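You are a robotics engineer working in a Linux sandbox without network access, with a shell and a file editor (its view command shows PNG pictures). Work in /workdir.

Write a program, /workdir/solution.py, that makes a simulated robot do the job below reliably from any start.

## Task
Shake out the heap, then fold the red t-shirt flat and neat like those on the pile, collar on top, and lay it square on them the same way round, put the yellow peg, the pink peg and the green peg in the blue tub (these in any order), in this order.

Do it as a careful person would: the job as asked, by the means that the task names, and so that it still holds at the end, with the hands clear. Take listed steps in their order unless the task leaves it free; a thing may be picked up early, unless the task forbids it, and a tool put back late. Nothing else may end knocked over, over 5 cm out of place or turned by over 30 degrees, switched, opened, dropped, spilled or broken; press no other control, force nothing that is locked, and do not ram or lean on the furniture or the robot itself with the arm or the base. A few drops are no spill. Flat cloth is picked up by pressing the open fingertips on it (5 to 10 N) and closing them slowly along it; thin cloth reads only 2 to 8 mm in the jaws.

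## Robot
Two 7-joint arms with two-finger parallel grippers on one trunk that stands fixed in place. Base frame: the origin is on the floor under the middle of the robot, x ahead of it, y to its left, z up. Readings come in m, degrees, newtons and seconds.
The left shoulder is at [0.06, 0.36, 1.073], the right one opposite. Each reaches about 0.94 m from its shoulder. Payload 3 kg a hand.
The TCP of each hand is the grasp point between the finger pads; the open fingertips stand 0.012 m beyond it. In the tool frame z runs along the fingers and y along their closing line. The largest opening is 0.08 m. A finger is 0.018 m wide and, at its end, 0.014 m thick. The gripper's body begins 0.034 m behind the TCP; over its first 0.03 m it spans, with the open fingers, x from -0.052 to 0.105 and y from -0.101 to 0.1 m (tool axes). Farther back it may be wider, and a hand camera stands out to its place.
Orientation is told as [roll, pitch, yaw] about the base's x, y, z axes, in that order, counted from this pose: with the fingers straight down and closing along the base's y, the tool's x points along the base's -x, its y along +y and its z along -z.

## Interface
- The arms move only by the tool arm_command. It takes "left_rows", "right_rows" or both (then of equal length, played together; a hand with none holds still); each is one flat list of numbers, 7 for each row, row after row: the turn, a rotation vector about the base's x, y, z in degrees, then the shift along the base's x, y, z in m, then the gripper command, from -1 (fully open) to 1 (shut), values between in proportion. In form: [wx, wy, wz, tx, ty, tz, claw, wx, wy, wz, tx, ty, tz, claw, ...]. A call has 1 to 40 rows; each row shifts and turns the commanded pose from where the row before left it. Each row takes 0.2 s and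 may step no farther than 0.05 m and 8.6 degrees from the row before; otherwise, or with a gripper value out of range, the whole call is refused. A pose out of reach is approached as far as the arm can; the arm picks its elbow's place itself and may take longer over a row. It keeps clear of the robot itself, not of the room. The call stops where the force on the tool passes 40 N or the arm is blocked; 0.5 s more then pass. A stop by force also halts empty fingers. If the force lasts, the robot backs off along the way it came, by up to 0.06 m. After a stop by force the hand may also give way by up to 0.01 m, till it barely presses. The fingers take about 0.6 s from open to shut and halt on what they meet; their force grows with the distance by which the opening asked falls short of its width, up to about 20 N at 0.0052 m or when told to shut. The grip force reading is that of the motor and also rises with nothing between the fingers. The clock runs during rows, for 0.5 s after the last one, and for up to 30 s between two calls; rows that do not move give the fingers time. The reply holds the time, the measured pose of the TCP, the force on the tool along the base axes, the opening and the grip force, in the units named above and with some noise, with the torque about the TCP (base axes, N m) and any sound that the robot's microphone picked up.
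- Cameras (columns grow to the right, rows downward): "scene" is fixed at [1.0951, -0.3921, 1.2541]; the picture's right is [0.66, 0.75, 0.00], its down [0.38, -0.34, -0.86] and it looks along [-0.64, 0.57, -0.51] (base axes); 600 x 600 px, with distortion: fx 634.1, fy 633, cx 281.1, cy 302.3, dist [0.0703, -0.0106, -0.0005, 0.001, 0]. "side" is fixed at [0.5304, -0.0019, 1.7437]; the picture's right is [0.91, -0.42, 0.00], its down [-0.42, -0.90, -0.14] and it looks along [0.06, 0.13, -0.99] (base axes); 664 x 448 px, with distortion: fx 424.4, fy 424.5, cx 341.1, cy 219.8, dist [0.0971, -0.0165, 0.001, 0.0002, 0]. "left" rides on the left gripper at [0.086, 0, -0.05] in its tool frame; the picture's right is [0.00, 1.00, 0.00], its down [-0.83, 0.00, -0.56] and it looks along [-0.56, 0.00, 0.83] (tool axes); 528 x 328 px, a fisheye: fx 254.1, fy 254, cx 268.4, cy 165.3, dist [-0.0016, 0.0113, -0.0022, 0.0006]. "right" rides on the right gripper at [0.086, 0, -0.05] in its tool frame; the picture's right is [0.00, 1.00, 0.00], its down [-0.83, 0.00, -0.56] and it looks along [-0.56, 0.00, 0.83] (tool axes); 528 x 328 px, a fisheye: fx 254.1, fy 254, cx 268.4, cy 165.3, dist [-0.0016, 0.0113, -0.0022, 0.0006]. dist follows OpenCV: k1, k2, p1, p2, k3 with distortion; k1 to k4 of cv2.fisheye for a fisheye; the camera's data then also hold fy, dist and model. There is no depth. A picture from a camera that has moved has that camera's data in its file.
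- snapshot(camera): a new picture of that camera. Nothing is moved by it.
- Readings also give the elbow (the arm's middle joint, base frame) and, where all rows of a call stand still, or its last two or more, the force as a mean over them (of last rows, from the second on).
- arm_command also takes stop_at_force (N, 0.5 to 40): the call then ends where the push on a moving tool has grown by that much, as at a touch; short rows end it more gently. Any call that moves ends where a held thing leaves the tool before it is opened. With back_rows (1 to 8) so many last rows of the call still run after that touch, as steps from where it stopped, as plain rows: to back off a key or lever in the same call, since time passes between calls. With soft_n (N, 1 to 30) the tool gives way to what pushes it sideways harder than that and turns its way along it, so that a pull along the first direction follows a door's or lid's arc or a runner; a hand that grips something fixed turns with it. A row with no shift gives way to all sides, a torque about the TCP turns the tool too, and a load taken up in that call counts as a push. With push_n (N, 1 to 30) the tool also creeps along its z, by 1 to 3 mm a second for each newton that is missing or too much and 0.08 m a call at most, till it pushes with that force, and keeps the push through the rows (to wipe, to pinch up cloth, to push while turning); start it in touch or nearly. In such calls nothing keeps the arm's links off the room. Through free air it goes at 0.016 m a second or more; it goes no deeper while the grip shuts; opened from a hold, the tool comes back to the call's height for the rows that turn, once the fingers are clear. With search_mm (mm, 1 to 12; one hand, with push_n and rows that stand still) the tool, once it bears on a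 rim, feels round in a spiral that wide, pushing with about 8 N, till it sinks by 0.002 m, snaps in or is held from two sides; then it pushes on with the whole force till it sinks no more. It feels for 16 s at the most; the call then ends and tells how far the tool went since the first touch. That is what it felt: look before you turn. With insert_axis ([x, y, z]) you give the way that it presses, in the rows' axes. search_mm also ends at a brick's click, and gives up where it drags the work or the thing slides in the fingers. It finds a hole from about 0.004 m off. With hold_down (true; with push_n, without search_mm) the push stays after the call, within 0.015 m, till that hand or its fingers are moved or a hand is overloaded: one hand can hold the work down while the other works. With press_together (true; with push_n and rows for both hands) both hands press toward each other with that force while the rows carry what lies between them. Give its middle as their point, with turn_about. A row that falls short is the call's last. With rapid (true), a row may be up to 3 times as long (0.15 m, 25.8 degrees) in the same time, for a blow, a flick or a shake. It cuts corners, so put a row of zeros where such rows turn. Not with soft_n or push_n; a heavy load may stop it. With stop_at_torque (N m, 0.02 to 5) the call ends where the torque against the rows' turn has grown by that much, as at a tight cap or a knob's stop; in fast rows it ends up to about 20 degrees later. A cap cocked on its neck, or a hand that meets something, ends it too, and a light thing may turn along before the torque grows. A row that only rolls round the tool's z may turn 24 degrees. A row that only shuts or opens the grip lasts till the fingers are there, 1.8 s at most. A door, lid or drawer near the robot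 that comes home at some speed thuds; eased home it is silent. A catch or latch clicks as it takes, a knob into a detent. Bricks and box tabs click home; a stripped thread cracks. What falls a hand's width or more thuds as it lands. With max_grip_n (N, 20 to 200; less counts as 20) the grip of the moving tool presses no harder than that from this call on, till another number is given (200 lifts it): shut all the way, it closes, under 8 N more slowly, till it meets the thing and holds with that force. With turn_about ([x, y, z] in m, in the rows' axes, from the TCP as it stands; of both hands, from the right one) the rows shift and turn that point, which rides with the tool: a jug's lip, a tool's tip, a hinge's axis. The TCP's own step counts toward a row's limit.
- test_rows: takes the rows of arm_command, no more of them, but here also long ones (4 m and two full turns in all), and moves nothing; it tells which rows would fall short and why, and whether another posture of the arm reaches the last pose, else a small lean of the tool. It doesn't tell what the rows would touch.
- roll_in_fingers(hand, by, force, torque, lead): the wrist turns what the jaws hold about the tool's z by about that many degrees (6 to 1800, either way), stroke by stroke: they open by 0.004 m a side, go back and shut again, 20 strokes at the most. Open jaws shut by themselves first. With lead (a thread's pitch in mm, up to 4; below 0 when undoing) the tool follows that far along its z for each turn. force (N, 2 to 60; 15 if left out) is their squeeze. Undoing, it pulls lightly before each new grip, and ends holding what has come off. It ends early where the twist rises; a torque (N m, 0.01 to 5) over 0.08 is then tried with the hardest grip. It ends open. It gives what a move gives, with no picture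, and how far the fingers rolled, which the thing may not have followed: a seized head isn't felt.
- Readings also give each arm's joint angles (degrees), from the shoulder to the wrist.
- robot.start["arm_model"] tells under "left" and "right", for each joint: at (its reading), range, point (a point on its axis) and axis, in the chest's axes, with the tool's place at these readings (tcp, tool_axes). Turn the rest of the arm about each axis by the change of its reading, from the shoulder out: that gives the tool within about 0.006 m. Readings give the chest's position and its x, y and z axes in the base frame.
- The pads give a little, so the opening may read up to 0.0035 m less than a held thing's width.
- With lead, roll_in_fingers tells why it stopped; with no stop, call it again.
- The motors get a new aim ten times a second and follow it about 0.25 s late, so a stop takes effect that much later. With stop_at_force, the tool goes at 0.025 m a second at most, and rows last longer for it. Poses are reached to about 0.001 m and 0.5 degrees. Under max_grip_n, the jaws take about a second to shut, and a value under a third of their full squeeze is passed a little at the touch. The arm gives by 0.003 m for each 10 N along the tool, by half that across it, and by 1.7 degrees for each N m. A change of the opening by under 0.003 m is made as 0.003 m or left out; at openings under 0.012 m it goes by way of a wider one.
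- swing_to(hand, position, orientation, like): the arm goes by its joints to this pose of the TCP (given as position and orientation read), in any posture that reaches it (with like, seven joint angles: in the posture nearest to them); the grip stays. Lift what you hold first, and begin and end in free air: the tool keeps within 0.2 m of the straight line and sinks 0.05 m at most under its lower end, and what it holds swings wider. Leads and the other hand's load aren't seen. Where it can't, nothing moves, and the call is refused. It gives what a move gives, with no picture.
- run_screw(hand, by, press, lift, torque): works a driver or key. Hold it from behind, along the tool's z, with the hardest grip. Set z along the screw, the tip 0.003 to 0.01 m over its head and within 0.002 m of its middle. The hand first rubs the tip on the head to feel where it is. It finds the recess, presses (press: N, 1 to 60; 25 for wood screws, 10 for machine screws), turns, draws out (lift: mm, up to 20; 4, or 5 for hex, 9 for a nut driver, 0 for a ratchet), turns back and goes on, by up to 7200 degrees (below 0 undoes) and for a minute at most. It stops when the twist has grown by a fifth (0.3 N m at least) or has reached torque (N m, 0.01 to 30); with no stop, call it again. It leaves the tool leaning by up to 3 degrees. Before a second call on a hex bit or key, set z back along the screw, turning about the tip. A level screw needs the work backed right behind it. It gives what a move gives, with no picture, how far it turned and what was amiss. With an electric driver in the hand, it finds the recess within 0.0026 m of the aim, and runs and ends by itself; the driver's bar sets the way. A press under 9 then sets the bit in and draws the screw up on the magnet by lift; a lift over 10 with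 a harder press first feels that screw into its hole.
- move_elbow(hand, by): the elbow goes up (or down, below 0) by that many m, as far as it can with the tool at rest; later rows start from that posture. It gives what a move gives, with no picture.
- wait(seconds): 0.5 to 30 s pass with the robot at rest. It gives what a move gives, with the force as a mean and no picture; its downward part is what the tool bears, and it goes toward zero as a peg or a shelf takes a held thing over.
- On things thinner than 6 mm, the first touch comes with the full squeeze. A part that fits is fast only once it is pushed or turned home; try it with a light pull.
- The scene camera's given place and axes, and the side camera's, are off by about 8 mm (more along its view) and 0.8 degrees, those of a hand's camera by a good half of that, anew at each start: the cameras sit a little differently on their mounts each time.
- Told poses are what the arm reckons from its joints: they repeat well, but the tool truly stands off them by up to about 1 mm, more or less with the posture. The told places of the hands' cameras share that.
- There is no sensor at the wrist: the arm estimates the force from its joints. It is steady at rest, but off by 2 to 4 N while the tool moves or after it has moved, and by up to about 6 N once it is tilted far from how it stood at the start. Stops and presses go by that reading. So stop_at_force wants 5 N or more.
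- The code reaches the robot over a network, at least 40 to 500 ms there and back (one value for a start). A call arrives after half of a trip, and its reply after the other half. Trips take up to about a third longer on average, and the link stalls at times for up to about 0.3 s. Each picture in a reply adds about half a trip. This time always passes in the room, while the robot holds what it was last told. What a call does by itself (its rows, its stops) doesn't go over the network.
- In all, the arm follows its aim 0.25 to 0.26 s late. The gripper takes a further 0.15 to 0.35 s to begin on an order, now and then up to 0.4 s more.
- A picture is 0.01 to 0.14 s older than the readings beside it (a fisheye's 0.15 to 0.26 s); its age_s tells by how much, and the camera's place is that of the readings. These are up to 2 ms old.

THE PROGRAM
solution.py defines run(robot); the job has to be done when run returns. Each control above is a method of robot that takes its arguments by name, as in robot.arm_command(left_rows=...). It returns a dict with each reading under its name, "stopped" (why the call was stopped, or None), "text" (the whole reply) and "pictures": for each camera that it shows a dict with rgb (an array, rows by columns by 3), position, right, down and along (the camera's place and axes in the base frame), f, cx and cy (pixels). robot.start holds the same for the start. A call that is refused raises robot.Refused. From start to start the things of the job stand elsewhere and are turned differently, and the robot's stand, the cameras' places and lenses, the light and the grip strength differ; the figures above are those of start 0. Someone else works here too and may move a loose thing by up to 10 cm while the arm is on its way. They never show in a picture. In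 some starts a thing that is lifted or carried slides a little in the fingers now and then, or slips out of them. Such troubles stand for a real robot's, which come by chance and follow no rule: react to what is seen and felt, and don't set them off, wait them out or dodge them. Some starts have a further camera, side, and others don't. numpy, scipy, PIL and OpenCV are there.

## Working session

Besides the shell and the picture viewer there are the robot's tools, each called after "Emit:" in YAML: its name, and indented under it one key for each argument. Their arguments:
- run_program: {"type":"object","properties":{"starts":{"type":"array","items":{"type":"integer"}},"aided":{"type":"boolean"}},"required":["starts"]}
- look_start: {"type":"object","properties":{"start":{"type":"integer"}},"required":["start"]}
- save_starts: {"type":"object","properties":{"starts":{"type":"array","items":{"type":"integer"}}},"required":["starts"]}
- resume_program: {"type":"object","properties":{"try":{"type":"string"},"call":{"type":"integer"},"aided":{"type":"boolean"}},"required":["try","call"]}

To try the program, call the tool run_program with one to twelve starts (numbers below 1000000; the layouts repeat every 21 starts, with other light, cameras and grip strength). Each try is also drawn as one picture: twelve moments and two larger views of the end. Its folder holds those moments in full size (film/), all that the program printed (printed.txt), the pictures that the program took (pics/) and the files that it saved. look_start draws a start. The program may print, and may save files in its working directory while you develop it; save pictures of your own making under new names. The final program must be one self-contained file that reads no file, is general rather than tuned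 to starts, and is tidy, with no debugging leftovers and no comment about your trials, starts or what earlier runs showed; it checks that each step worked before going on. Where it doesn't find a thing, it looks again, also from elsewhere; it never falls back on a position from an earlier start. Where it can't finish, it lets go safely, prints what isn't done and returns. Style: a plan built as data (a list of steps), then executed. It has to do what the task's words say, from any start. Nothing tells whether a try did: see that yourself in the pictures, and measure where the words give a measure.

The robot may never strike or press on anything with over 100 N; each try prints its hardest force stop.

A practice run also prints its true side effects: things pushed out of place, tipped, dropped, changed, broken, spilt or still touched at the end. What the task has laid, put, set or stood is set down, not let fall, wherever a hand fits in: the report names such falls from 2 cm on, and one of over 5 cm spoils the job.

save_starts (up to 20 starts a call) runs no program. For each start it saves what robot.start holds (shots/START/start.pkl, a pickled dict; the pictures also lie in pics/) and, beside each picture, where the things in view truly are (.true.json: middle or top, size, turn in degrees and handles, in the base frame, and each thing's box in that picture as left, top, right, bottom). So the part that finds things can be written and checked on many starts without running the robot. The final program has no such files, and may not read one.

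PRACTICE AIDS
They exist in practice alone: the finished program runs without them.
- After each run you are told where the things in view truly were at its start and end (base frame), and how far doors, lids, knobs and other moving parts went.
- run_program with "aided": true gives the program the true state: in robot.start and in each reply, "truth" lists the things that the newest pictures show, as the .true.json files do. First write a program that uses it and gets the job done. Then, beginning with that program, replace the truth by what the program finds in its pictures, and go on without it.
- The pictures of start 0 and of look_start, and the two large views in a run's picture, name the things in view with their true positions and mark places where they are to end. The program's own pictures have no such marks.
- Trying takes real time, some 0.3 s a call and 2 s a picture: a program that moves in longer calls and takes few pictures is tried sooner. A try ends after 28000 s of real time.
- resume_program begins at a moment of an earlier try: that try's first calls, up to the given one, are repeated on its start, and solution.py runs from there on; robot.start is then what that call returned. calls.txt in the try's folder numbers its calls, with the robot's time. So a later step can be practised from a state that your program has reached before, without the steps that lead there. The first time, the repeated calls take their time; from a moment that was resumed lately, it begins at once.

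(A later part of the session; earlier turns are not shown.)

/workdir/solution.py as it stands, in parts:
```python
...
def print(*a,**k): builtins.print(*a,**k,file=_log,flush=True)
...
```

View /workdir/dev/m.jpg

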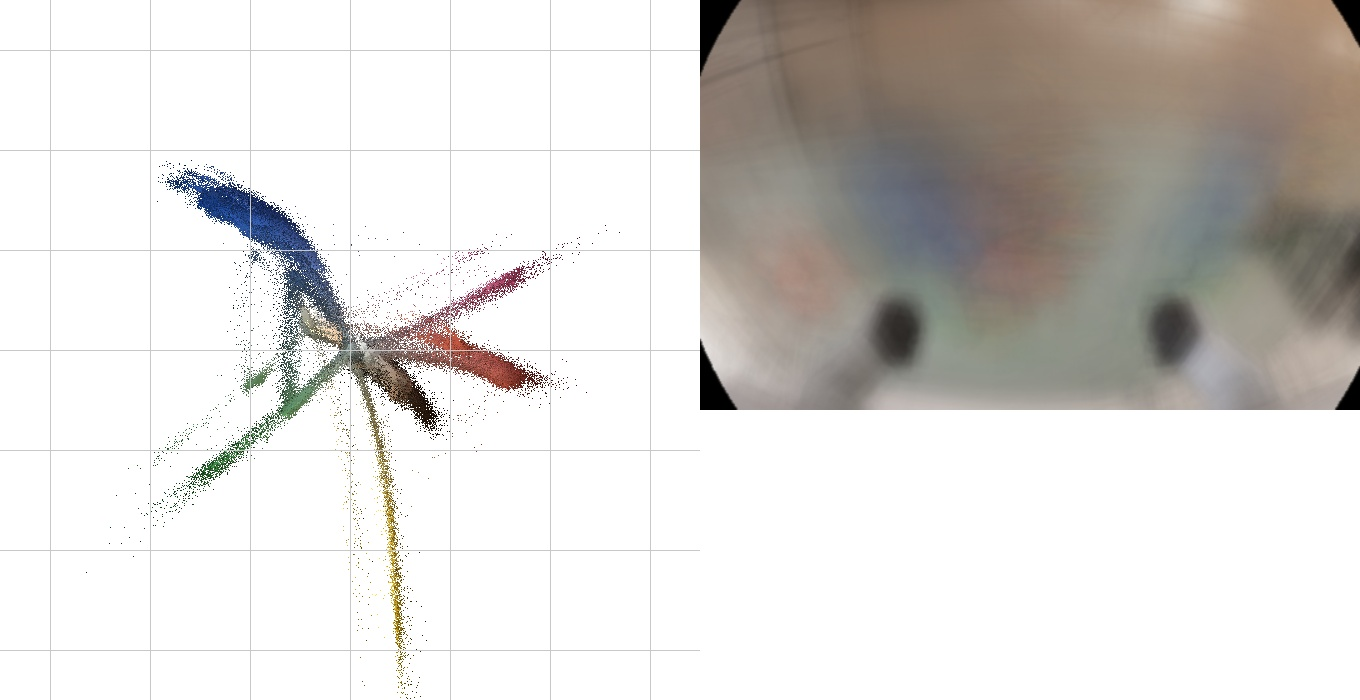

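```bash
cd /workdir; mkdir -p src; cat > src/a_head.py <<'E'
"""Shake out a t-shirt, fold it, lay it on the pile, and put three pegs in a tub.

All places are in the table's frame: the base frame turned about z, so that x
runs from the near edge into the table and y along that edge to the left.
A pose is [x, y, z, yaw, lean_x, lean_y] in m and degrees: yaw is the heading in
which the hand's camera faces, and the fingers lean from straight down towards
(lean_x, lean_y).
"""
import itertools

import cv2
import numpy as np
from scipy import ndimage, optimize
from scipy.spatial.transform import Rotation

HANDS = ("left", "right")
OTHER = {"left": "right", "right": "left"}
SIDE = {"left": 1, "right": -1}
FINGERS_DOWN = np.diag([-1.0, 1.0, -1.0])
FULL_GAP = 0.08
TIP = 0.012                      # the fingertips stand this far beyond the TCP


class Trouble(Exception):
    """A step did not work out."""


# ------------------------------------------------------------------ geometry

def heading(v):
    return float(np.degrees(np.arctan2(v[1], v[0])))


def towards(angle):
    return np.array([np.cos(np.radians(angle)), np.sin(np.radians(angle))])


def unit(v):
    return np.asarray(v, float) / max(np.linalg.norm(v), 1e-9)


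def wrap(angle, about=0.0, period=360.0):
    return (angle - about + period / 2) % period - period / 2 + about


def turn(angle):
    c, s = towards(angle)
    return np.array([[c, -s, 0.0], [s, c, 0.0], [0.0, 0.0, 1.0]])


def pose(xy, z, yaw, lean=(0.0, 0.0)):
    return np.array([xy[0], xy[1], z, yaw, lean[0], lean[1]], float)


def shifted(p, dx=0.0, dy=0.0, dz=0.0):
    return p + np.array([dx, dy, dz, 0.0, 0.0, 0.0])


def at_height(p, z):
    return shifted(p, dz=z - p[2])


def tool_axes(p):
    lean = Rotation.from_rotvec([p[5], -p[4], 0.0], degrees=True).as_matrix()
    return lean @ turn(p[3]) @ FINGERS_DOWN

E
cat > src/b_arms.py <<'E'

# ---------------------------------------------------------------------- arms

UPPER_ARM, FOREARM, WRIST_TO_TCP, WRIST_OFFSET = 0.3266, 0.3928, 0.207, 0.088
FOREARM_KINK = np.radians(12.1)
STRETCH = 0.708                  # shoulder to wrist, a little short of straight
YAW_RANGE = (-95.0, 185.0)       # of the right hand against its arm; the left is mirrored
# Balls (x, y, z, radius in tool axes) that cover the hand, and the corners of its underside.
HAND_BALLS = np.array([[0, y, -0.07, 0.04] for y in (-0.07, 0, 0.07)]
                      + [[0.086, 0, -0.06, 0.03], [-0.035, 0, -0.06, 0.025], [0, 0, -0.01, 0.025]]
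                      + [[0, 0, z, 0.06] for z in (-0.14, -0.2, -0.25)])
UNDERSIDE = np.array([[x, y, -0.034] for x in (-0.03, 0.03) for y in (-0.1, -0.05, 0.05, 0.1)]
                     + [[x, y, -0.034] for x in (-0.052, 0.105) for y in (-0.025, 0.025)])


class Arms:
    """Both arms: what they can reach, and moves along lists of poses."""

    def __init__(self, robot):
        self.robot = robot
        self.last = robot.start
        self.frame = 0.0
        self.gap = {h: FULL_GAP if self.last[h + "_finger_gap"] > 0.02 else 0.0 for h in HANDS}

    # -- model

    def shoulder(self, hand):
        return turn(-self.frame) @ np.array([0.06, 0.36 * SIDE[hand], 1.073])

    def bearing(self, hand, xy):
        return heading(np.asarray(xy)[:2] - self.shoulder(hand)[:2])

    def limb(self, hand, p):
        """Elbow and wrist at this pose, with the elbow up, and the reach to spare."""
        shoulder, z = self.shoulder(hand), tool_axes(p)[:, 2]
        flange = p[:3] - WRIST_TO_TCP * z
        forearm = flange - shoulder
        for _ in range(3):
            wrist = flange - WRIST_OFFSET * unit(forearm - z * (forearm @ z))
            span = wrist - shoulder
            length = min(np.linalg.norm(span), UPPER_ARM + FOREARM - 1e-3)
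            out = np.append(unit(span[:2]), 0.0)
            rise = np.arctan2(span[2], np.hypot(*span[:2])) + np.arccos(np.clip(
                (UPPER_ARM ** 2 + length ** 2 - FOREARM ** 2) / (2 * UPPER_ARM * length), -1, 1))
            elbow = shoulder + UPPER_ARM * (out * np.cos(rise) + [0, 0, np.sin(rise)])
            slope = np.arctan2((wrist - elbow)[2], (wrist - elbow) @ out) - FOREARM_KINK
            forearm = out * np.cos(slope) + [0, 0, np.sin(slope)]
            if forearm @ z > 0.95:
                break
        return elbow, wrist, STRETCH - np.linalg.norm(span)

    def reaches(self, hand, p):
        twist = -SIDE[hand] * (p[3] - self.bearing(hand, p))
        return YAW_RANGE[0] <= twist <= YAW_RANGE[1] and self.limb(hand, p)[2] >= 0

    def balls(self, hand, p):
        elbow, wrist, _ = self.limb(hand, p)
        arm = [[*(wrist + (elbow - wrist) * t), 0.065] for t in np.linspace(0, 1, 6)]
        centres = p[:3] + HAND_BALLS[:, :3] @ tool_axes(p).T
        return np.vstack([np.column_stack([centres, HAND_BALLS[:, 3]]), arm])

    def room_between(self, poses):
        a, b = (self.balls(h, poses[h]) for h in HANDS)
        return (np.linalg.norm(a[:, None, :3] - b[:, :3], axis=2) - a[:, None, 3] - b[:, 3]).min()

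    def leaning(self, hand, xy, z, yaw, least=0.0, most=70.0):
        """The pose with the least outward lean that reaches this place."""
        out = towards(self.bearing(hand, xy))
        for lean in np.append(np.arange(least, most, 2.5), most):
            p = pose(xy, z, yaw, out * lean)
            if self.limb(hand, p)[2] >= 0:
                break
        return p

    def yaw_within_range(self, hand, xy, yaw):
        twist = np.clip(-SIDE[hand] * (yaw - self.bearing(hand, xy)), *YAW_RANGE)
        return self.bearing(hand, xy) - SIDE[hand] * twist

    # -- readings

    def pose(self, hand):
        back = turn(-self.frame)
        xyz = back @ self.last[hand + "_position"]
        tilt = back @ Rotation.from_euler("xyz", self.last[hand + "_orientation"], degrees=True).as_matrix()
        z = -tilt[:, 2]
        lean = unit(z[:2]) * np.degrees(np.arccos(np.clip(-z[2], -1, 1)))
        upright = Rotation.from_rotvec([-lean[1], lean[0], 0.0], degrees=True).as_matrix() @ tilt
        middle = self.bearing(hand, xyz) - SIDE[hand] * np.mean(YAW_RANGE)
        return pose(xyz, xyz[2], wrap(heading(upright[:, 0]), middle), lean)

    def force(self, hand):
        return turn(-self.frame) @ self.last[hand + "_force"]

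    def opening(self, hand):
        return self.last[hand + "_finger_gap"]

    # -- moves

    def _send(self, rows, **options):
        self.last = self.robot.arm_command(
            **{h + "_rows": [float(x) for x in np.ravel(r)] for h, r in rows.items()}, **options)
        return self.last["stopped"]

    def move(self, ways, speed=0.22, gaps=None, rest=0, **options):
        """Move the hands together through their lists of poses (speed in m/s).

        gaps gives the openings to take on the way. Returns whether a touch that was
        asked for ended the move; any other stop, or falling short, is a Trouble.
        """
        ways = {h: [self.pose(h), *np.atleast_2d(w)] for h, w in ways.items()}
        legs = len(next(iter(ways.values()))) - 1
        speeds = np.broadcast_to(speed, legs)
        most_turn = 24.0 if options.get("rapid") else 8.0
        paths = {h: [w[0]] for h, w in ways.items()}
        for i in range(legs):
            steps = [w[i + 1] - w[i] for w in ways.values()]
            count = max(1, *(int(np.ceil(max(np.linalg.norm(s[:3]) / (speeds[i] * 0.2),
                                             (abs(s[3]) + np.hypot(s[4], s[5])) / most_turn) - 1e-6))
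                             for s in steps))
            for h, w in ways.items():
                paths[h] += [w[i] + (w[i + 1] - w[i]) * (k + 1) / count for k in range(count)]
        self.gap.update(gaps or {})
        rows, forth = {}, turn(self.frame)
        for h, path in paths.items():
            path += [path[-1]] * rest
            rows[h] = [[*forth @ Rotation.from_matrix(tool_axes(b) @ tool_axes(a).T).as_rotvec(degrees=True),
                        *forth @ (b[:3] - a[:3]), 1 - 2 * self.gap[h] / FULL_GAP]
                       for a, b in zip(path, path[1:])]
        for first in range(0, len(next(iter(rows.values()))), 40):
            stopped = self._send({h: r[first:first + 40] for h, r in rows.items()}, **options)
            if stopped and "as much as was asked" in stopped:
                return True
            if stopped:
                raise Trouble(stopped)
        for h, w in ways.items():
            if "push_n" not in options and np.linalg.norm(self.pose(h)[:3] - w[-1][:3]) > 0.02:
                raise Trouble(f"the {h} hand fell short of {w[-1].round(3)} at {self.pose(h).round(3)}")
        return False

    def jaws(self, gaps, wait_rows=0, **options):
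        """Set the openings with the hands at rest, after wait_rows rows as they are."""
        rows = {h: [[0] * 6 + [1 - 2 * g / FULL_GAP] for g in [self.gap[h]] * wait_rows + [gap]]
                for h, gap in gaps.items()}
        self.gap.update(gaps)
        return self._send(rows, **options)

    def shake(self, hands, strokes=3, depth=0.11):
        self.move({h: [shifted(self.pose(h), dz=dz) for dz in (-depth, 0.0) * strokes] for h in hands},
                  speed=0.7, rest=2, rapid=True)

E
cat > src/c_view.py <<'E'

# -------------------------------------------------------------------- vision

CELL = 0.002
MAP_X = np.arange(0.30, 1.20, CELL)
MAP_Y = np.arange(-0.80, 0.80, CELL)
MAP_XY = np.stack(np.meshgrid(MAP_X, MAP_Y, indexing="ij"), axis=-1)
# Colours as (hue from, hue to, least strength, greatest strength) in the plane of
# log(R/G), log(B/G), counted from the table's own colour.
COLOURS = {"red": (-23, 11, 0.30, 9), "pink": (12, 45, 0.35, 9), "yellow": (-100, -66, 0.45, 9),
           "green": (-165, -112, 0.18, 9), "blue": (100, 160, 0.35, 9), "floor": (-65, -24, 0.17, 0.8)}


def cell_of(xy):
    """Column and row of a place in a map."""
    return ((np.asarray(xy)[..., :2] - (MAP_X[0], MAP_Y[0])) / CELL)[..., ::-1]


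def place_of(cell):
    return np.asarray(cell)[..., ::-1] * CELL + (MAP_X[0], MAP_Y[0])


def sample(grid, xy):
    cell = cell_of(xy)
    return ndimage.map_coordinates(grid.astype(np.float32, copy=False), [cell[..., 1], cell[..., 0]],
                                   order=1, mode="nearest")


def disc(radius):
    size = 2 * int(round(radius / CELL)) + 1
    return cv2.getStructuringElement(cv2.MORPH_ELLIPSE, (size, size))


def opened(mask, radius):
    return cv2.morphologyEx(mask.astype(np.uint8), cv2.MORPH_OPEN, disc(radius)) > 0


def grown(mask, radius):
    return cv2.dilate(mask.astype(np.uint8), disc(radius)) > 0


def largest(mask):
    labels, count = ndimage.label(mask)
    return labels == np.bincount(labels[mask]).argmax() if count else mask


def area(mask):
    return mask.sum() * CELL ** 2


def outline(mask):
    contours, _ = cv2.findContours(mask.astype(np.uint8), cv2.RETR_EXTERNAL, cv2.CHAIN_APPROX_NONE)
    return place_of(max(contours, key=len)[:, 0])


class View:
    """One picture, with its camera in the table's frame and its pixels sorted by colour."""

    def __init__(self, picture, frame, hidden_by=()):
        back = turn(-frame)
        self.picture = picture
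        self.position = back @ picture["position"]
        self.axes = back @ np.column_stack([picture[k] for k in ("right", "down", "along")])
        self.fisheye = picture.get("model") == "fisheye"
        self.rgb = cv2.GaussianBlur(picture["rgb"].astype(np.float32), (0, 0), 0.7)
        log = np.log(self.rgb + 8)
        chroma = log[..., [0, 2]] - log[..., [1]]
        self.clear = self._clear_pixels(hidden_by)
        greyish = self.clear & (np.abs(chroma - (-0.05, -0.04)).max(axis=2) < 0.1) & (self.rgb[..., 1] > 60)
        greenest = greyish & (chroma[..., 0] <= np.percentile(chroma[greyish, 0], 50)) if greyish.any() else greyish
        self.chroma = chroma - (np.median(chroma[greenest], axis=0) if greenest.any() else 0.0)
        self.hue = np.degrees(np.arctan2(self.chroma[..., 1], self.chroma[..., 0]))
        self.strength = np.linalg.norm(self.chroma, axis=2)

    def _clear_pixels(self, balls):
        """The pixels that show neither a hand camera's own fingers nor the other arm."""
        rows, columns = self.rgb.shape[:2]
        clear = np.ones((rows, columns), np.uint8)
        if self.fisheye:
            v, u = np.mgrid[:rows, :columns]
            across = (u - self.picture["cx"]) / self.picture["f"]
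            down = (v - self.picture["cy"]) / self.picture["f"]
            clear[(np.hypot(across, down) > 1.05) | (down > 0.52) | ((down > 0.21) & (np.abs(across) > 0.33))] = 0
        for *centre, radius in balls:
            ray = np.array(centre) - self.position
            if ray @ self.axes[:, 2] > 0.02 and np.linalg.norm(ray) > radius * 1.2:
                a = unit(np.cross(ray, (0.1, 0.2, 1.0)))
                b = unit(np.cross(ray, a))
                rim = [centre + 1.15 * radius * (a * np.cos(t) + b * np.sin(t)) for t in np.arange(0, 6.28, 0.4)]
                cv2.fillConvexPoly(clear, np.clip(self.pixel(rim), -5000, 5000).astype(np.int32), 0)
        return clear > 0

    def pixel(self, points):
        x, y, z = np.moveaxis((np.asarray(points) - self.position) @ self.axes, -1, 0)
        k = self.picture.get("dist", np.zeros(5))
        if self.fisheye:
            r = np.hypot(x, y) + 1e-9
            t = np.arctan2(r, z)
            scale = t * np.polyval([k[3], k[2], k[1], k[0], 1.0], np.minimum(t, 1.5) ** 2) / r
        else:
            z = np.maximum(z, 1e-3)
            r2 = np.minimum((x * x + y * y) / (z * z), 2.0)
            scale = (1 + k[0] * r2 + k[1] * r2 * r2) / z
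        return np.stack([self.picture["cx"] + self.picture["f"] * x * scale,
                         self.picture["cy"] + self.picture.get("fy", self.picture["f"]) * y * scale], axis=-1)

    def colour(self, name):
        low, high, least, most = COLOURS[name]
        return (self.hue > low) & (self.hue < high) & (self.strength > least) & (self.strength < most) & self.clear

    def from_above(self, z, *images):
        """The images as maps of the level z."""
        uv = self.pixel(np.dstack([MAP_XY, np.full(MAP_XY.shape[:2], z)])).astype(np.float32)
        maps = [cv2.remap(image.astype(np.float32), uv, None, cv2.INTER_LINEAR) for image in images]
        return [m > 0.5 if image.dtype == bool else m for m, image in zip(maps, images)]


def common_part(views, z, pixels):
    """The map of what some view shows as pixels(view) at the level z, and no view shows otherwise."""
    some, denied = np.zeros((2, *MAP_XY.shape[:2]), bool)
    for view in views:
        shown, clear = view.from_above(z, pixels(view), view.clear)
        some |= shown
        denied |= clear & ~shown
    return some & ~denied


def shirt_pixels(view):
    """The red cloth with its print."""
    red = ndimage.binary_opening(view.colour("red"))
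    warm = (view.hue > -100) & (view.hue < 0) & (view.strength > 0.6) & view.clear
    return ndimage.binary_fill_holes(ndimage.binary_propagation(red, mask=red | warm))


def shirt_map(views, z):
    return largest(opened(common_part(views, z, shirt_pixels), 0.004))

E
cat > dev/devlog.py <<'E'

import time, json, pickle, traceback
_log=open('log.txt','w'); _t0=time.time(); _n=[0]
np.set_printoptions(precision=3,suppress=True,linewidth=200)
def note(*a): print(*a,file=_log,flush=True)
class Spy:
    def __init__(s,r): s.r=r; s.start=r.start; s.Refused=r.Refused; s.n=0; s.truth={t['name']:t for t in r.start.get('truth',[])}; s.t=r.start['time_s']
    def __getattr__(s,name):
        def f(**k):
            r=getattr(s.r,name)(**k); s.n+=1
            s.truth.update({t['name']:t for t in r.get('truth',[])})
            if 'left_position' in r:
                s.t=r['time_s']
                o={a:b for a,b in k.items() if 'rows' not in a}
                note(f"  #{s.n} t={r['time_s']} w={time.time()-_t0:.0f} {o or ''}",*[f"{h[0].upper()}{np.array(r[h+'_position'])}{np.array(r[h+'_orientation']).round().astype(int)}F{np.array(r[h+'_force'])} {r[h+'_finger_gap']*1000:.1f}mm {r[h+'_grip_force']}N" for h in HANDS if h+'_rows' in k or name!='arm_command'],(r['stopped'] or '')[:90], r['text'].split('time_s')[0][:200].strip() if not r['stopped'] else '')
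            return r
        return f
    def own(s):
        t=s.truth.get('small red t-shirt')
        return None if t is None else np.array(t['own_corners']+[t['neck']])
def dump(tag,views,z,marks=(),polys=(),mask=None):
    _n[0]+=1; name=f'v{_n[0]:02d}_{tag}'
    pickle.dump(dict(views=[v.picture for v in views],clear=[np.packbits(v.clear) for v in views],z=z),open(name+'.pkl','wb'))
    acc=np.zeros((*MAP_XY.shape[:2],3)); W=np.zeros(MAP_XY.shape[:2])+1e-9
    for v in views:
        rgb,c=v.from_above(z,v.picture['rgb'],v.clear); w=c/(np.linalg.norm(MAP_XY-v.position[:2],axis=2)**2+0.05)**6
        acc+=rgb*w[...,None]; W+=w
    im=np.ascontiguousarray((acc/W[...,None]).astype(np.uint8)[...,::-1])
    if mask is not None and mask.any(): cv2.polylines(im,[cell_of(outline(mask)).astype(np.int32)],True,(255,255,255),1)
    for p in polys: cv2.polylines(im,[cell_of(np.array(p)).round().astype(np.int32)],True,(0,0,0),1)
    for p in marks: cv2.circle(im,tuple(int(x) for x in cell_of(np.array(p))),4,(255,255,0),1)
    cv2.imwrite(name+'.jpg',im[30:400,170:670][::-1,::-1])
E
cat > dev/e6.py <<'E'

class Job:
    def __init__(self, robot):
        self.robot, self.arms = robot, Arms(robot)
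        self.table = 0.74
        self.edge = 0.52
        self.mid = robot.truth['small red t-shirt']['centre'][1]
        self.inward = {}

    def view(self, hand):
        picture = self.robot.snapshot(camera=hand)["pictures"][hand]
        return View(picture, self.arms.frame, self.arms.balls(OTHER[hand], self.arms.pose(OTHER[hand])))

    def lookout(self, hand):
        return self.arms.leaning(hand, (0.68, self.mid + 0.2 * SIDE[hand]), self.table + 0.43, -90 * SIDE[hand])

    def look(self, hands=HANDS, tag='look'):
        self.arms.move({h: self.lookout(h) for h in hands}, gaps={h: FULL_GAP for h in hands}, rest=1, speed=0.24)
        self.views = [self.view(h) for h in hands]
        mask = shirt_map(self.views, self.table + 0.006)
        own = self.robot.own(); note(tag,'area', area(mask), 'own', own.round(3).tolist(), self.robot.truth['small red t-shirt']['lies_open'])
        dump(tag, self.views, self.table + 0.006, marks=own[:, :2], mask=mask)
        return mask

    def floor_at(self, xy):
        y = np.asarray(xy)[..., 1] - self.mid
        x = np.asarray(xy)[..., 0]
        return self.table + np.where((y < -0.235) & (x > 0.6), 0.095, np.where(y > 0.21, 0.055, 0.0))

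    def pinch_poses(self, hand, xy, inward, slack=90):
        found = []
        for off in np.arange(-slack, slack + 1, 15):
            for flip in (0, 180):
                yaw = wrap(inward + off + flip, self.arms.bearing(hand, xy) - SIDE[hand] * 45)
                for lean in (0, 10, -10, 18, -18, -28):
                    p = pose(xy, self.table + TIP, yaw, towards(yaw) * lean)
                    under = p[:3] + UNDERSIDE @ tool_axes(p).T
                    if self.arms.reaches(hand, p) and (under[:, 2] > self.floor_at(under) + 0.004).all():
                        found.append((abs(off) / 45 + abs(lean) / 20 + abs(yaw + 60 * SIDE[hand]) / 120, p))
                        break
        return sorted(found, key=lambda f: f[0])

    def pinch(self, poses, gap=0.06, above=0.1):
        arms = self.arms
        arms.move({h: [at_height(p, self.table + above), at_height(p, self.table + 0.035), at_height(p, self.table + 0.024)] for h, p in poses.items()},
                  gaps={h: gap for h in poses}, speed=(0.24, 0.2, 0.06))
        arms.jaws({h: 0.0 for h in poses}, wait_rows=5, push_n=7)

    def held(self, hand):
        return self.arms.opening(hand) > 0.0005

    def tip(self, mask, score, depth=0.02):
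        edge = outline(mask)
        tip = edge[np.argmax(score(edge))]
        near = MAP_XY[mask & (np.linalg.norm(MAP_XY - tip, axis=2) < 0.05)]
        inward = unit(near.mean(axis=0) - tip)
        return tip + inward * depth, heading(inward)

    def take(self, hand, xy, inward, above=0.1):
        options = self.pinch_poses(hand, xy, inward)
        o = OTHER[hand]
        options = [f for f in options if self.arms.room_between({hand: f[1], o: self.arms.pose(o)}) > 0.02]
        if not options: raise Trouble('no pose')
        p = options[0][1]; note('take', hand, p, inward)
        self.pinch({hand: p}, above=above)
        self.inward[hand] = wrap(inward - p[3])

    def aside(self, hand):
        return pose((0.55, self.mid + 0.36 * SIDE[hand]), 1.12, -60 * SIDE[hand])

    def trail(self, hand):
        """hang from one hand, shake, lay it out toward that hand's side"""
        arms, g = self.arms, SIDE[hand]
        p = arms.pose(hand); o = OTHER[hand]
        yaw = arms.yaw_within_range(hand, (0.66, self.mid), wrap(-90 * g - self.inward[hand], -60 * g))
        top = arms.leaning(hand, (0.66, self.mid - 0.1 * g), self.table + 0.62, yaw, least=25)
        arms.move({hand: [shifted(p, dz=0.12), top], o: [shifted(arms.pose(o), dz=0.1 if arms.pose(o)[2] < 1.1 else 0), self.aside(o)]}, gaps={o: FULL_GAP})
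        if not self.held(hand): raise Trouble('empty')
        arms.shake([hand]); note('hang', self.robot.own().round(3).tolist())
        arms.move({hand: [arms.leaning(hand, (0.66, self.mid - 0.13 * g), self.table + 0.52, yaw, least=20),
                          arms.leaning(hand, (0.64, self.mid + 0.20 * g), self.table + 0.18, yaw),
                          arms.leaning(hand, (0.63, self.mid + 0.27 * g), self.table + 0.16, yaw)]}, speed=0.2)
        mask = self.look([o], 'trail')
        xy, inward = self.tip(mask, lambda e: -g * e[:, 1])
        self.take(o, xy, inward)

    def pair(self, x, z, w, least=0):
        arms = self.arms; out = {}
        for h in HANDS:
            xy = (x, self.mid + SIDE[h] * w / 2)
            yaw = arms.yaw_within_range(h, xy, wrap(-90 * SIDE[h] - self.inward[h], -60 * SIDE[h]))
            out[h] = arms.leaning(h, xy, z, yaw, least=least)
        return out

    def pairs(self, *poses, **k):
        return self.arms.move({h: [p[h] for p in poses] for h in HANDS}, **k)

    def stretch(self, w, wmax, z):
        arms = self.arms
        up = {h: shifted(arms.pose(h), dz=0.08) for h in HANDS}
        self.pairs(up, self.pair(0.62, z, w - 0.03, 15), self.pair(0.62, z, w, 15), speed=(0.2, 0.22, 0.05))
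        if not all(map(self.held, HANDS)): raise Trouble('empty')
        arms.move({h: shifted(arms.pose(h), dy=SIDE[h] * (wmax - w) / 2) for h in HANDS}, speed=0.025, stop_at_force=5)
        w = arms.pose('left')[1] - arms.pose('right')[1] - 0.03
        self.pairs(self.pair(0.62, z, w, 15), speed=0.1)
        arms.shake(HANDS); note('stretched', w, self.robot.own().round(3).tolist())
        return w

def run(robot):
    robot = Spy(robot); j = Job(robot); arms = j.arms
    try:
        mask = j.look(tag='heap'); c = MAP_XY[mask].mean(axis=0)
        xy, inward = j.tip(mask, lambda e: np.linalg.norm(e - c, axis=1) - 2 * np.maximum(e[:, 0] - 0.8, 0))
        hand = min(HANDS, key=lambda h: np.linalg.norm(xy - arms.shoulder(h)[:2]))
        arms.move({OTHER[hand]: j.aside(OTHER[hand])})
        j.take(hand, xy, inward, above=0.16)
        j.trail(hand)
        arms.jaws({hand: 0.06})
        j.trail(OTHER[hand])
        w = j.stretch(0.40, 0.60, 1.2)
        j.pairs(j.pair(0.50, 1.06, w), j.pair(0.56, 0.98, w), j.pair(0.76, 0.86, w - 0.02), j.pair(0.79, 0.85, w - 0.06), speed=0.16)
        arms.jaws({'right': 0.06})
        arms.move({'right': shifted(arms.pose('right'), dy=-0.03, dz=0.1)})
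        mask = j.look(['right'], 'diag')
        xy, inward = j.tip(mask, lambda e: -e[:, 0])
        xy[0] = max(xy[0], 0.54)
        j.take('right', xy, inward)
        w = j.stretch(0.24, 0.5, 1.27)
        j.pairs(j.pair(0.82, 1.22, w), j.pair(0.82, 1.10, w), j.pair(0.60, 0.85, w), j.pair(0.53, 0.78, w), speed=0.16)
        arms.jaws({h: 0.05 for h in HANDS})
        arms.move({h: shifted(arms.pose(h), dx=-0.02, dz=0.1) for h in HANDS})
        j.look(tag='flat')
    except Trouble as e:
        note('TROUBLE', e); print(e)
E
cat > mk.sh <<'E'
#!/bin/bash
cd /workdir; cat src/a_head.py src/b_arms.py src/c_view.py dev/devlog.py "$@" > /workdir/solution.py; python3 -m py_compile solution.py
E
cat > dev/fake.py <<'E'
"""dry run: a robot that just integrates the rows and returns saved pictures"""
import pickle,sys,json,runpy,os,numpy as np
from scipy.spatial.transform import Rotation as Rot
class Fake:
    class Refused(Exception): pass
    def __init__(s,n):
        s.start=pickle.load(open(f'/workdir/shots/{n}/start.pkl','rb')); s.start['truth']=json.load(open(f'/workdir/shots/{n}/pics/000_side.true.json'))['things']; s.s=dict(s.start)
    def arm_command(s,**k):
        for h in('left','right'):
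            if h+'_rows' in k:
                r=np.array(k[h+'_rows']).reshape(-1,7); m=3 if k.get('rapid') else 1
                assert len(r)<=40 and np.linalg.norm(r[:,:3],axis=1).max()<=8.6*m and np.linalg.norm(r[:,3:6],axis=1).max()<=0.05*m and abs(r[:,6]).max()<=1,r
                R=Rot.from_euler('xyz',s.s[h+'_orientation'],degrees=True)
                for w in r: R=Rot.from_rotvec(w[:3],degrees=True)*R
                s.s[h+'_orientation']=R.as_euler('xyz',degrees=True); s.s[h+'_position']=np.array(s.s[h+'_position'])+r[:,3:6].sum(0); s.s[h+'_finger_gap']=max(0.003,(1-r[-1,6])*0.04); n=len(r)
        s.s['time_s']=round(s.s['time_s']+n*.2+.7,1)
        return dict(s.s)
    def wait(s,seconds): return dict(s.s)
    def snapshot(s,camera): return {'pictures':s.start['pictures']}
os.makedirs('/tmp/fake',exist_ok=True); os.chdir('/tmp/fake')
runpy.run_path('/workdir/solution.py')['run'](Fake(int(sys.argv[1])))
E
./mk.sh dev/e6.py; python3 dev/fake.py 21; cut -c1-200 /tmp/fake/log.txt | tail -22
```

```text
no pose
heap area 0.049507999999999996 own [[0.763, -0.157, 0.741], [0.743, -0.107, 0.742], [0.761, 0.002, 0.741], [0.828, -0.153, 0.741], [0.771, -0.084, 0.796]] 0.18
  #4 t=5.0 w=0  L[0.55  0.247 1.12 ][  0   0 -60]F[0. 0. 0.] 80.0mm 0.0N  
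take right [ 0.684 -0.087  0.752 -8.966  0.    -0.   ] -8.96557804888384
  #5 t=9.3 w=0  R[ 0.684 -0.087  0.764][ 0  0 -9]F[0. 0. 0.] 60.0mm 0.1N  
  #6 t=11.2 w=0 {'push_n': 7} R[ 0.684 -0.087  0.764][ 0  0 -9]F[0. 0. 0.] 3.0mm 0.1N  
  #7 t=15.7 w=0  L[0.55  0.247 1.12 ][  0   0 -60]F[0. 0. 0.] 80.0mm 0.0N R[ 0.66  -0.013  1.36 ][-22 -12  92]F[0. 0. 0.] 3.0mm 0.1N  
  #8 t=18.0 w=0 {'rapid': True} R[ 0.66  -0.013  1.36 ][-22 -12  92]F[0. 0. 0.] 3.0mm 0.1N  
hang [[0.763, -0.157, 0.741], [0.743, -0.107, 0.742], [0.761, 0.002, 0.741], [0.828, -0.153, 0.741], [0.771, -0.084, 0.796]]
  #9 t=22.1 w=0  R[ 0.63  -0.383  0.9  ][ 0  0 90]F[0. 0. 0.] 3.0mm 0.1N  
  #10 t=24.0 w=0  L[0.68  0.087 1.17 ][  0   0 -90]F[0. 0. 0.] 80.0mm 0.0N  
trail area 0.004784 own [[0.763, -0.157, 0.741], [0.743, -0.107, 0.742], [0.761, 0.002, 0.741], [0.828, -0.153, 0.741], [0.771, -0.084, 0.796]] 0.18
take left [   0.7     -0.064    0.752 -114.229   -0.      -0.   ] -114.22900960447879
  #12 t=26.9 w=0  L[ 0.7   -0.064  0.764][   0    0 -114]F[0. 0. 0.] 60.0mm 0.0N  
  #13 t=28.8 w=0 {'push_n': 7} L[ 0.7   -0.064  0.764][   0    0 -114]F[0. 0. 0.] 3.0mm 0.0N  
  #14 t=29.7 w=0  R[ 0.63  -0.383  0.9  ][ 0  0 90]F[0. 0. 0.] 60.0mm 0.1N  
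  #15 t=33.4 w=0  L[ 0.66  -0.213  1.36 ][  43  -33 -104]F[0. 0. 0.] 3.0mm 0.0N R[ 0.55  -0.473  1.12 ][ 0  0 60]F[0. 0. 0.] 80.0mm 0.1N  
  #16 t=35.7 w=0 {'rapid': True} L[ 0.66  -0.213  1.36 ][  43  -33 -104]F[0. 0. 0.] 3.0mm 0.0N  
hang [[0.763, -0.157, 0.741], [0.743, -0.107, 0.742], [0.761, 0.002, 0.741], [0.828, -0.153, 0.741], [0.771, -0.084, 0.796]]
  #17 t=39.8 w=0  L[0.63  0.157 0.9  ][  0   0 -90]F[0. 0. 0.] 3.0mm 0.0N  
  #18 t=41.7 w=0  R[ 0.68  -0.313  1.17 ][ 0  0 90]F[0. 0. 0.] 80.0mm 0.1N  
trail area 0.050084 own [[0.763, -0.157, 0.741], [0.743, -0.107, 0.742], [0.761, 0.002, 0.741], [0.828, -0.153, 0.741], [0.771, -0.084, 0.796]] 0.18
TROUBLE no pose
```

Emit:
run_program:
  starts: [0,2,7,1,3,19,15,20]
  aided: true

```text
start 0: the program ran to its end; ended at 120 s after 42 calls; force stops 0; side effects: none; picture: runs/009_start0/film.png
truly, at the start (base frame, m): small red t-shirt middle [0.77, -0.113, 0.775], its own corners (two of the hem, then the upper outer ends) [[0.763, -0.157, 0.741], [0.743, -0.107, 0.742], [0.76, 0.003, 0.741], [0.828, -0.153, 0.741]], the middle of its top edge [0.771, -0.083, 0.796], 18% lying open; yellow peg middle [0.555, 0.381, 0.749], turned -144.0 degrees; peg tub top [0.643, 0.187, 0.744], turned -58.0 degrees; pink peg middle [0.641, 0.384, 0.749], turned -94.0 degrees; green peg middle [0.702, 0.365, 0.749], turned -90.0 degrees; blue tub middle [0.643, 0.187, 0.765], turned -58.0 degrees
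truly, at the end (base frame, m): small red t-shirt middle [0.676, -0.123, 0.749], its own corners (two of the hem, then the upper outer ends) [[0.521, 0.071, 0.751], [0.727, 0.031, 0.742], [0.859, -0.168, 0.741], [0.502, -0.27, 0.735]], the middle of its top edge [0.686, -0.254, 0.742], 70% lying open; yellow peg middle [0.555, 0.381, 0.749], turned -144.0 degrees; peg tub top [0.643, 0.187, 0.744], turned -58.0 degrees; pink peg middle [0.641, 0.384, 0.749], turned -94.0 degrees; green peg middle [0.702, 0.365, 0.749], turned -90.0 degrees; blue tub middle [0.643, 0.187, 0.765], turned -58.0 degrees

start 2: the program ran to its end; ended at 40 s after 15 calls; force stops 2, the hardest at 40 N; side effects: none; picture: runs/009_start2/film.png
truly, at the start (base frame, m): small red t-shirt middle [0.767, -0.11, 0.772], its own corners (two of the hem, then the upper outer ends) [[0.846, -0.105, 0.741], [0.774, -0.114, 0.741], [0.718, -0.011, 0.741], [0.822, -0.186, 0.741]], the middle of its top edge [0.683, -0.087, 0.745], 20% lying open; yellow peg middle [0.584, 0.412, 0.749], turned -92.0 degrees; peg tub top [0.608, 0.218, 0.744], turned -97.0 degrees; pink peg middle [0.635, 0.358, 0.749], turned -83.0 degrees; green peg middle [0.687, 0.375, 0.749], turned -92.0 degrees; blue tub middle [0.608, 0.218, 0.765], turned -97.0 degrees
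truly, at the end (base frame, m): small red t-shirt middle [0.644, -0.18, 0.758], its own corners (two of the hem, then the upper outer ends) [[0.701, 0.03, 0.743], [0.586, -0.145, 0.741], [0.653, -0.403, 0.774], [0.628, -0.016, 0.741]], the middle of its top edge [0.616, -0.238, 0.742], 33% lying open; yellow peg middle [0.584, 0.412, 0.749], turned -92.0 degrees; peg tub top [0.608, 0.218, 0.744], turned -97.0 degrees; pink peg middle [0.635, 0.358, 0.749], turned -83.0 degrees; green peg middle [0.687, 0.375, 0.749], turned -92.0 degrees; washing basket middle [0.721, -0.519, 0.785], turned -4.0 degrees
empty

start 7: the program ran to its end; ended at 125 s after 42 calls; force stops 0; side effects: none; picture: runs/009_start7/film.png
truly, at the start (base frame, m): small red t-shirt middle [0.77, -0.037, 0.775], its own corners (two of the hem, then the upper outer ends) [[0.777, 0.007, 0.741], [0.797, -0.043, 0.742], [0.779, -0.153, 0.741], [0.712, 0.003, 0.741]], the middle of its top edge [0.769, -0.066, 0.797], 18% lying open; yellow peg middle [0.584, 0.42, 0.749], turned -93.0 degrees; peg tub top [0.641, 0.296, 0.744], turned -94.0 degrees; pink peg middle [0.63, 0.442, 0.749], turned -83.0 degrees; green peg middle [0.684, 0.449, 0.749], turned -96.0 degrees; blue tub middle [0.641, 0.296, 0.765], turned -94.0 degrees
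truly, at the end (base frame, m): small red t-shirt middle [0.607, -0.037, 0.747], its own corners (two of the hem, then the upper outer ends) [[0.807, 0.101, 0.742], [0.801, -0.209, 0.751], [0.52, -0.27, 0.741], [0.523, 0.21, 0.744]], the middle of its top edge [0.566, -0.027, 0.744], 72% lying open; yellow peg middle [0.584, 0.42, 0.749], turned -93.0 degrees; peg tub top [0.641, 0.296, 0.744], turned -94.0 degrees; pink peg middle [0.63, 0.442, 0.749], turned -83.0 degrees; green peg middle [0.684, 0.449, 0.749], turned -96.0 degrees; blue tub middle [0.641, 0.296, 0.765], turned -94.0 degrees

start 1: the program ran to its end; ended at 110 s after 42 calls; force stops 0; side effects: none; picture: runs/009_start1/film.png
truly, at the start (base frame, m): small red t-shirt middle [0.773, -0.041, 0.772], its own corners (two of the hem, then the upper outer ends) [[0.694, -0.046, 0.741], [0.766, -0.037, 0.741], [0.822, -0.139, 0.741], [0.718, 0.036, 0.741]], the middle of its top edge [0.857, -0.063, 0.745], 21% lying open; yellow peg middle [0.574, 0.437, 0.749], turned -91.0 degrees; peg tub top [0.632, 0.259, 0.744], turned -89.0 degrees; pink peg middle [0.634, 0.416, 0.749], turned -93.0 degrees; green peg middle [0.701, 0.436, 0.749], turned -104.0 degrees; blue tub middle [0.632, 0.259, 0.765], turned -89.0 degrees
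truly, at the end (base frame, m): small red t-shirt middle [0.66, -0.039, 0.751], its own corners (two of the hem, then the upper outer ends) [[0.554, -0.206, 0.748], [0.687, -0.067, 0.741], [0.866, -0.027, 0.741], [0.497, 0.106, 0.752]], the middle of its top edge [0.722, 0.117, 0.742], 57% lying open; yellow peg middle [0.574, 0.437, 0.749], turned -91.0 degrees; peg tub top [0.632, 0.259, 0.744], turned -89.0 degrees; pink peg middle [0.634, 0.416, 0.749], turned -93.0 degrees; green peg middle [0.701, 0.436, 0.749], turned -104.0 degrees; blue tub middle [0.632, 0.259, 0.765], turned -89.0 degrees; folded green t-shirt middle [0.849, 0.23, 0.771], turned -86.0 degrees

start 3: the program ran to its end; ended at 114 s after 42 calls; force stops 0; side effects: none; picture: runs/009_start3/film.png
truly, at the start (base frame, m): small red t-shirt middle [0.77, -0.063, 0.775], its own corners (two of the hem, then the upper outer ends) [[0.763, -0.107, 0.741], [0.743, -0.057, 0.742], [0.76, 0.053, 0.741], [0.828, -0.103, 0.741]], the middle of its top edge [0.771, -0.033, 0.796], 18% lying open; yellow peg middle [0.561, 0.465, 0.749], turned 102.0 degrees; peg tub top [0.635, 0.287, 0.744], turned -67.0 degrees; pink peg middle [0.621, 0.459, 0.749], turned -80.0 degrees; green peg middle [0.69, 0.451, 0.749], turned -70.0 degrees; blue tub middle [0.635, 0.287, 0.765], turned -67.0 degrees; folded green t-shirt middle [0.889, 0.269, 0.771], turned -95.0 degrees; folded blue t-shirt middle [0.89, 0.266, 0.75], turned -97.0 degrees
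truly, at the end (base frame, m): small red t-shirt middle [0.6, -0.055, 0.746], its own corners (two of the hem, then the upper outer ends) [[0.521, -0.322, 0.742], [0.638, -0.081, 0.742], [0.482, 0.066, 0.73], [0.804, -0.16, 0.742]], the middle of its top edge [0.705, 0.075, 0.743], 61% lying open; yellow peg middle [0.561, 0.465, 0.749], turned 102.0 degrees; peg tub top [0.635, 0.287, 0.744], turned -67.0 degrees; pink peg middle [0.621, 0.459, 0.749], turned -80.0 degrees; green peg middle [0.69, 0.451, 0.749], turned -70.0 degrees; blue tub middle [0.635, 0.287, 0.765], turned -67.0 degrees

start 19: the program ran to its end; ended at 117 s after 42 calls; force stops 1, the hardest at 40 N; side effects: none; picture: runs/009_start19/film.png
truly, at the start (base frame, m): small red t-shirt middle [0.767, -0.01, 0.772], its own corners (two of the hem, then the upper outer ends) [[0.846, -0.005, 0.741], [0.774, -0.014, 0.741], [0.718, 0.089, 0.741], [0.822, -0.086, 0.741]], the middle of its top edge [0.683, 0.013, 0.745], 20% lying open; yellow peg middle [0.58, 0.504, 0.749], turned -101.0 degrees; peg tub top [0.645, 0.342, 0.744], turned -96.0 degrees; pink peg middle [0.63, 0.505, 0.749], turned -95.0 degrees; green peg middle [0.687, 0.482, 0.749], turned -74.0 degrees; blue tub middle [0.645, 0.342, 0.765], turned -96.0 degrees
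truly, at the end (base frame, m): small red t-shirt middle [0.623, -0.002, 0.747], its own corners (two of the hem, then the upper outer ends) [[0.812, -0.15, 0.743], [0.809, 0.15, 0.742], [0.515, 0.233, 0.747], [0.52, -0.245, 0.741]], the middle of its top edge [0.559, 0.003, 0.741], 74% lying open; yellow peg middle [0.58, 0.504, 0.749], turned -101.0 degrees; peg tub top [0.645, 0.342, 0.744], turned -96.0 degrees; pink peg middle [0.63, 0.505, 0.749], turned -95.0 degrees; green peg middle [0.687, 0.482, 0.749], turned -74.0 degrees; blue tub middle [0.645, 0.342, 0.765], turned -96.0 degrees

start 15: the program ran to its end; ended at 101 s after 37 calls; force stops 1, the hardest at 40 N; side effects: child tee is still touched; picture: runs/009_start15/film.png
truly, at the start (base frame, m): small red t-shirt middle [0.773, 0.059, 0.772], its own corners (two of the hem, then the upper outer ends) [[0.694, 0.055, 0.741], [0.766, 0.064, 0.741], [0.822, -0.039, 0.741], [0.718, 0.136, 0.741]], the middle of its top edge [0.857, 0.037, 0.745], 21% lying open; yellow peg middle [0.55, 0.538, 0.749], turned -135.0 degrees; peg tub top [0.621, 0.331, 0.744], turned -85.0 degrees; pink peg middle [0.632, 0.492, 0.749], turned -108.0 degrees; green peg middle [0.685, 0.522, 0.749], turned -86.0 degrees; blue tub middle [0.621, 0.331, 0.765], turned -85.0 degrees
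truly, at the end (base frame, m): small red t-shirt middle [0.623, 0.069, 0.761], its own corners (two of the hem, then the upper outer ends) [[0.794, 0.236, 0.749], [0.796, -0.076, 0.744], [0.548, -0.185, 0.799], [0.551, 0.296, 0.795]], the middle of its top edge [0.576, 0.063, 0.742], 63% lying open; yellow peg middle [0.55, 0.538, 0.749], turned -135.0 degrees; peg tub top [0.621, 0.331, 0.744], turned -86.0 degrees; pink peg middle [0.632, 0.492, 0.749], turned -108.0 degrees; green peg middle [0.685, 0.522, 0.749], turned -86.0 degrees; blue tub middle [0.621, 0.331, 0.765], turned -86.0 degrees; washing basket middle [0.789, -0.318, 0.785], turned 15.0 degrees; folded green t-shirt middle [0.892, 0.321, 0.771], turned -94.0 degrees; folded blue t-shirt middle [0.894, 0.319, 0.75], turned -95.0 degrees
stopped in row 26 (left hand): the force on the tool passed its limit at 40 N (the readings are from after the stop); the commanded pose is now the measured one

start 20: the program ran to its end; ended at 120 s after 42 calls; force stops 0; side effects: none; picture: runs/009_start20/film.png
truly, at the start (base frame, m): small red t-shirt middle [0.77, -0.087, 0.775], its own corners (two of the hem, then the upper outer ends) [[0.777, -0.044, 0.741], [0.797, -0.094, 0.742], [0.779, -0.203, 0.741], [0.712, -0.048, 0.741]], the middle of its top edge [0.769, -0.117, 0.797], 18% lying open; yellow peg middle [0.552, 0.438, 0.749], turned -94.0 degrees; peg tub top [0.609, 0.218, 0.744], turned -97.0 degrees; pink peg middle [0.636, 0.446, 0.749], turned 86.0 degrees; green peg middle [0.697, 0.41, 0.749], turned -88.0 degrees; blue tub middle [0.609, 0.218, 0.765], turned -97.0 degrees; folded green t-shirt middle [0.851, 0.238, 0.771], turned -90.0 degrees
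truly, at the end (base frame, m): small red t-shirt middle [0.671, -0.082, 0.748], its own corners (two of the hem, then the upper outer ends) [[0.505, 0.085, 0.745], [0.7, 0.043, 0.742], [0.857, -0.098, 0.741], [0.495, -0.249, 0.754]], the middle of its top edge [0.723, -0.256, 0.752], 75% lying open; yellow peg middle [0.552, 0.438, 0.749], turned -94.0 degrees; peg tub top [0.609, 0.218, 0.744], turned -97.0 degrees; pink peg middle [0.636, 0.446, 0.749], turned 86.0 degrees; green peg middle [0.697, 0.41, 0.749], turned -88.0 degrees; blue tub middle [0.609, 0.218, 0.765], turned -97.0 degrees
```

```bash
cd /workdir; cat > dev/strip.py <<'E'
import sys,glob,cv2,numpy as np,os
# rows = runs, columns = the dumped top views
pat=sys.argv[1]; w=int(sys.argv[2]) if len(sys.argv)>2 else 380; sel=sys.argv[3] if len(sys.argv)>3 else ':'
rows=[]
for d in sorted(glob.glob(f'/workdir/runs/{pat}'),key=lambda d:(d.split('/')[-1][:3],int(d.split('start')[-1].split('_')[0]))):
    fs=eval(f"sorted(glob.glob(d+'/v*.jpg'))[{sel}]"); ims=[]
    for f in fs:
        im=cv2.imread(f); im=cv2.resize(im,(w,int(im.shape[0]*w/im.shape[1])),interpolation=cv2.INTER_AREA)
        cv2.putText(im,d.split('start')[-1]+' '+os.path.basename(f)[1:-4],(3,14),0,0.5,(0,255,255),1); ims.append(im)
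    if ims: rows.append(np.hstack(ims))
W=max(r.shape[1] for r in rows)
cv2.imwrite('/workdir/dev/m.jpg',np.vstack([np.pad(r,((0,0),(0,W-r.shape[1]),(0,0))) for r in rows]))
E
python3 dev/strip.py '009_*' 330; for d in runs/009_*; do echo $d; grep 'stretched\|TROUBLE' $d/log.txt | cut -c1-220;  grep '#' $d/log.txt | tail -1 | cut -c1-30; done
```

```text
runs/009_start0
stretched 0.519 [[0.611, 0.165, 1.209], [0.621, -0.077, 1.02], [0.628, -0.397, 1.185], [0.612, -0.005, 0.921], [0.611, -0.25, 1.015]]
stretched 0.31910000000000005 [[0.611, 0.066, 1.279], [0.573, 0.036, 0.999], [0.642, -0.179, 0.828], [0.626, -0.301, 1.256], [0.616, -0.289, 1.057]]
  #40 t=118.5 w=793  L[0.68  0
runs/009_start1
stretched 0.4605 [[0.602, 0.089, 0.89], [0.634, -0.222, 0.911], [0.622, -0.284, 1.197], [0.619, 0.198, 1.207], [0.646, -0.035, 1.11]]
stretched 0.2992 [[0.631, -0.228, 1.262], [0.611, -0.076, 1.038], [0.639, -0.025, 0.832], [0.618, 0.117, 1.277], [0.627, 0.118, 1.054]]
  #40 t=109.8 w=840  L[0.68  0
runs/009_start15
stretched 0.48849999999999993 [[0.588, 0.031, 1.012], [0.616, -0.204, 1.186], [0.621, -0.064, 0.918], [0.621, 0.316, 1.19], [0.61, 0.178, 1.004]]
stretched 0.4525 [[0.635, 0.237, 0.977], [0.6, -0.073, 0.944], [0.622, -0.187, 1.269], [0.622, 0.298, 1.26], [0.616, 0.064, 1.183]]
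TROUBLE stopped in row 26 (left hand): the force on the tool passed its limit at 40 N (the readings are from after the stop); the commanded pose is now the measured one
  #37 t=101.0 w=712  L[0.552 0
runs/009_start19
stretched 0.5163 [[0.625, -0.273, 1.187], [0.639, -0.059, 1.046], [0.616, 0.262, 1.2], [0.605, -0.111, 0.909], [0.612, 0.127, 1.005]]
stretched 0.46919999999999995 [[0.637, -0.147, 0.941], [0.625, 0.155, 0.961], [0.616, 0.238, 1.27], [0.621, -0.251, 1.263], [0.61, 0.003, 1.173]]
  #40 t=116.1 w=791  L[0.68 0.
runs/009_start2
TROUBLE empty
  #15 t=40.1 w=229  L[ 0.659 -
runs/009_start20
stretched 0.47140000000000004 [[0.622, 0.165, 1.194], [0.635, -0.039, 0.996], [0.637, -0.343, 1.18], [0.598, 0.009, 0.921], [0.613, -0.23, 1.022]]
stretched 0.32000000000000006 [[0.622, 0.091, 1.263], [0.564, 0.05, 1.014], [0.635, -0.107, 0.826], [0.62, -0.261, 1.272], [0.634, -0.256, 1.037]]
  #40 t=119.1 w=817  L[0.68  0
runs/009_start3
stretched 0.4546 [[0.633, -0.193, 0.92], [0.645, 0.106, 0.941], [0.616, 0.157, 1.173], [0.622, -0.293, 1.194], [0.599, -0.071, 1.097]]
stretched 0.46429999999999993 [[0.626, -0.32, 1.267], [0.602, -0.075, 1.1], [0.61, 0.16, 1.249], [0.661, -0.159, 0.973], [0.685, 0.052, 1.105]]
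  #40 t=112.9 w=853  L[0.681 0
runs/009_start7
stretched 0.4465 [[0.659, -0.137, 1.075], [0.64, -0.274, 1.164], [0.631, -0.125, 0.876], [0.623, 0.211, 1.199], [0.612, 0.105, 1.0]]
stretched 0.4334 [[0.618, 0.097, 0.955], [0.617, -0.203, 0.96], [0.615, -0.288, 1.26], [0.622, 0.206, 1.27], [0.61, -0.031, 1.181]]
  #40 t=123.5 w=901  L[0.68  0
```

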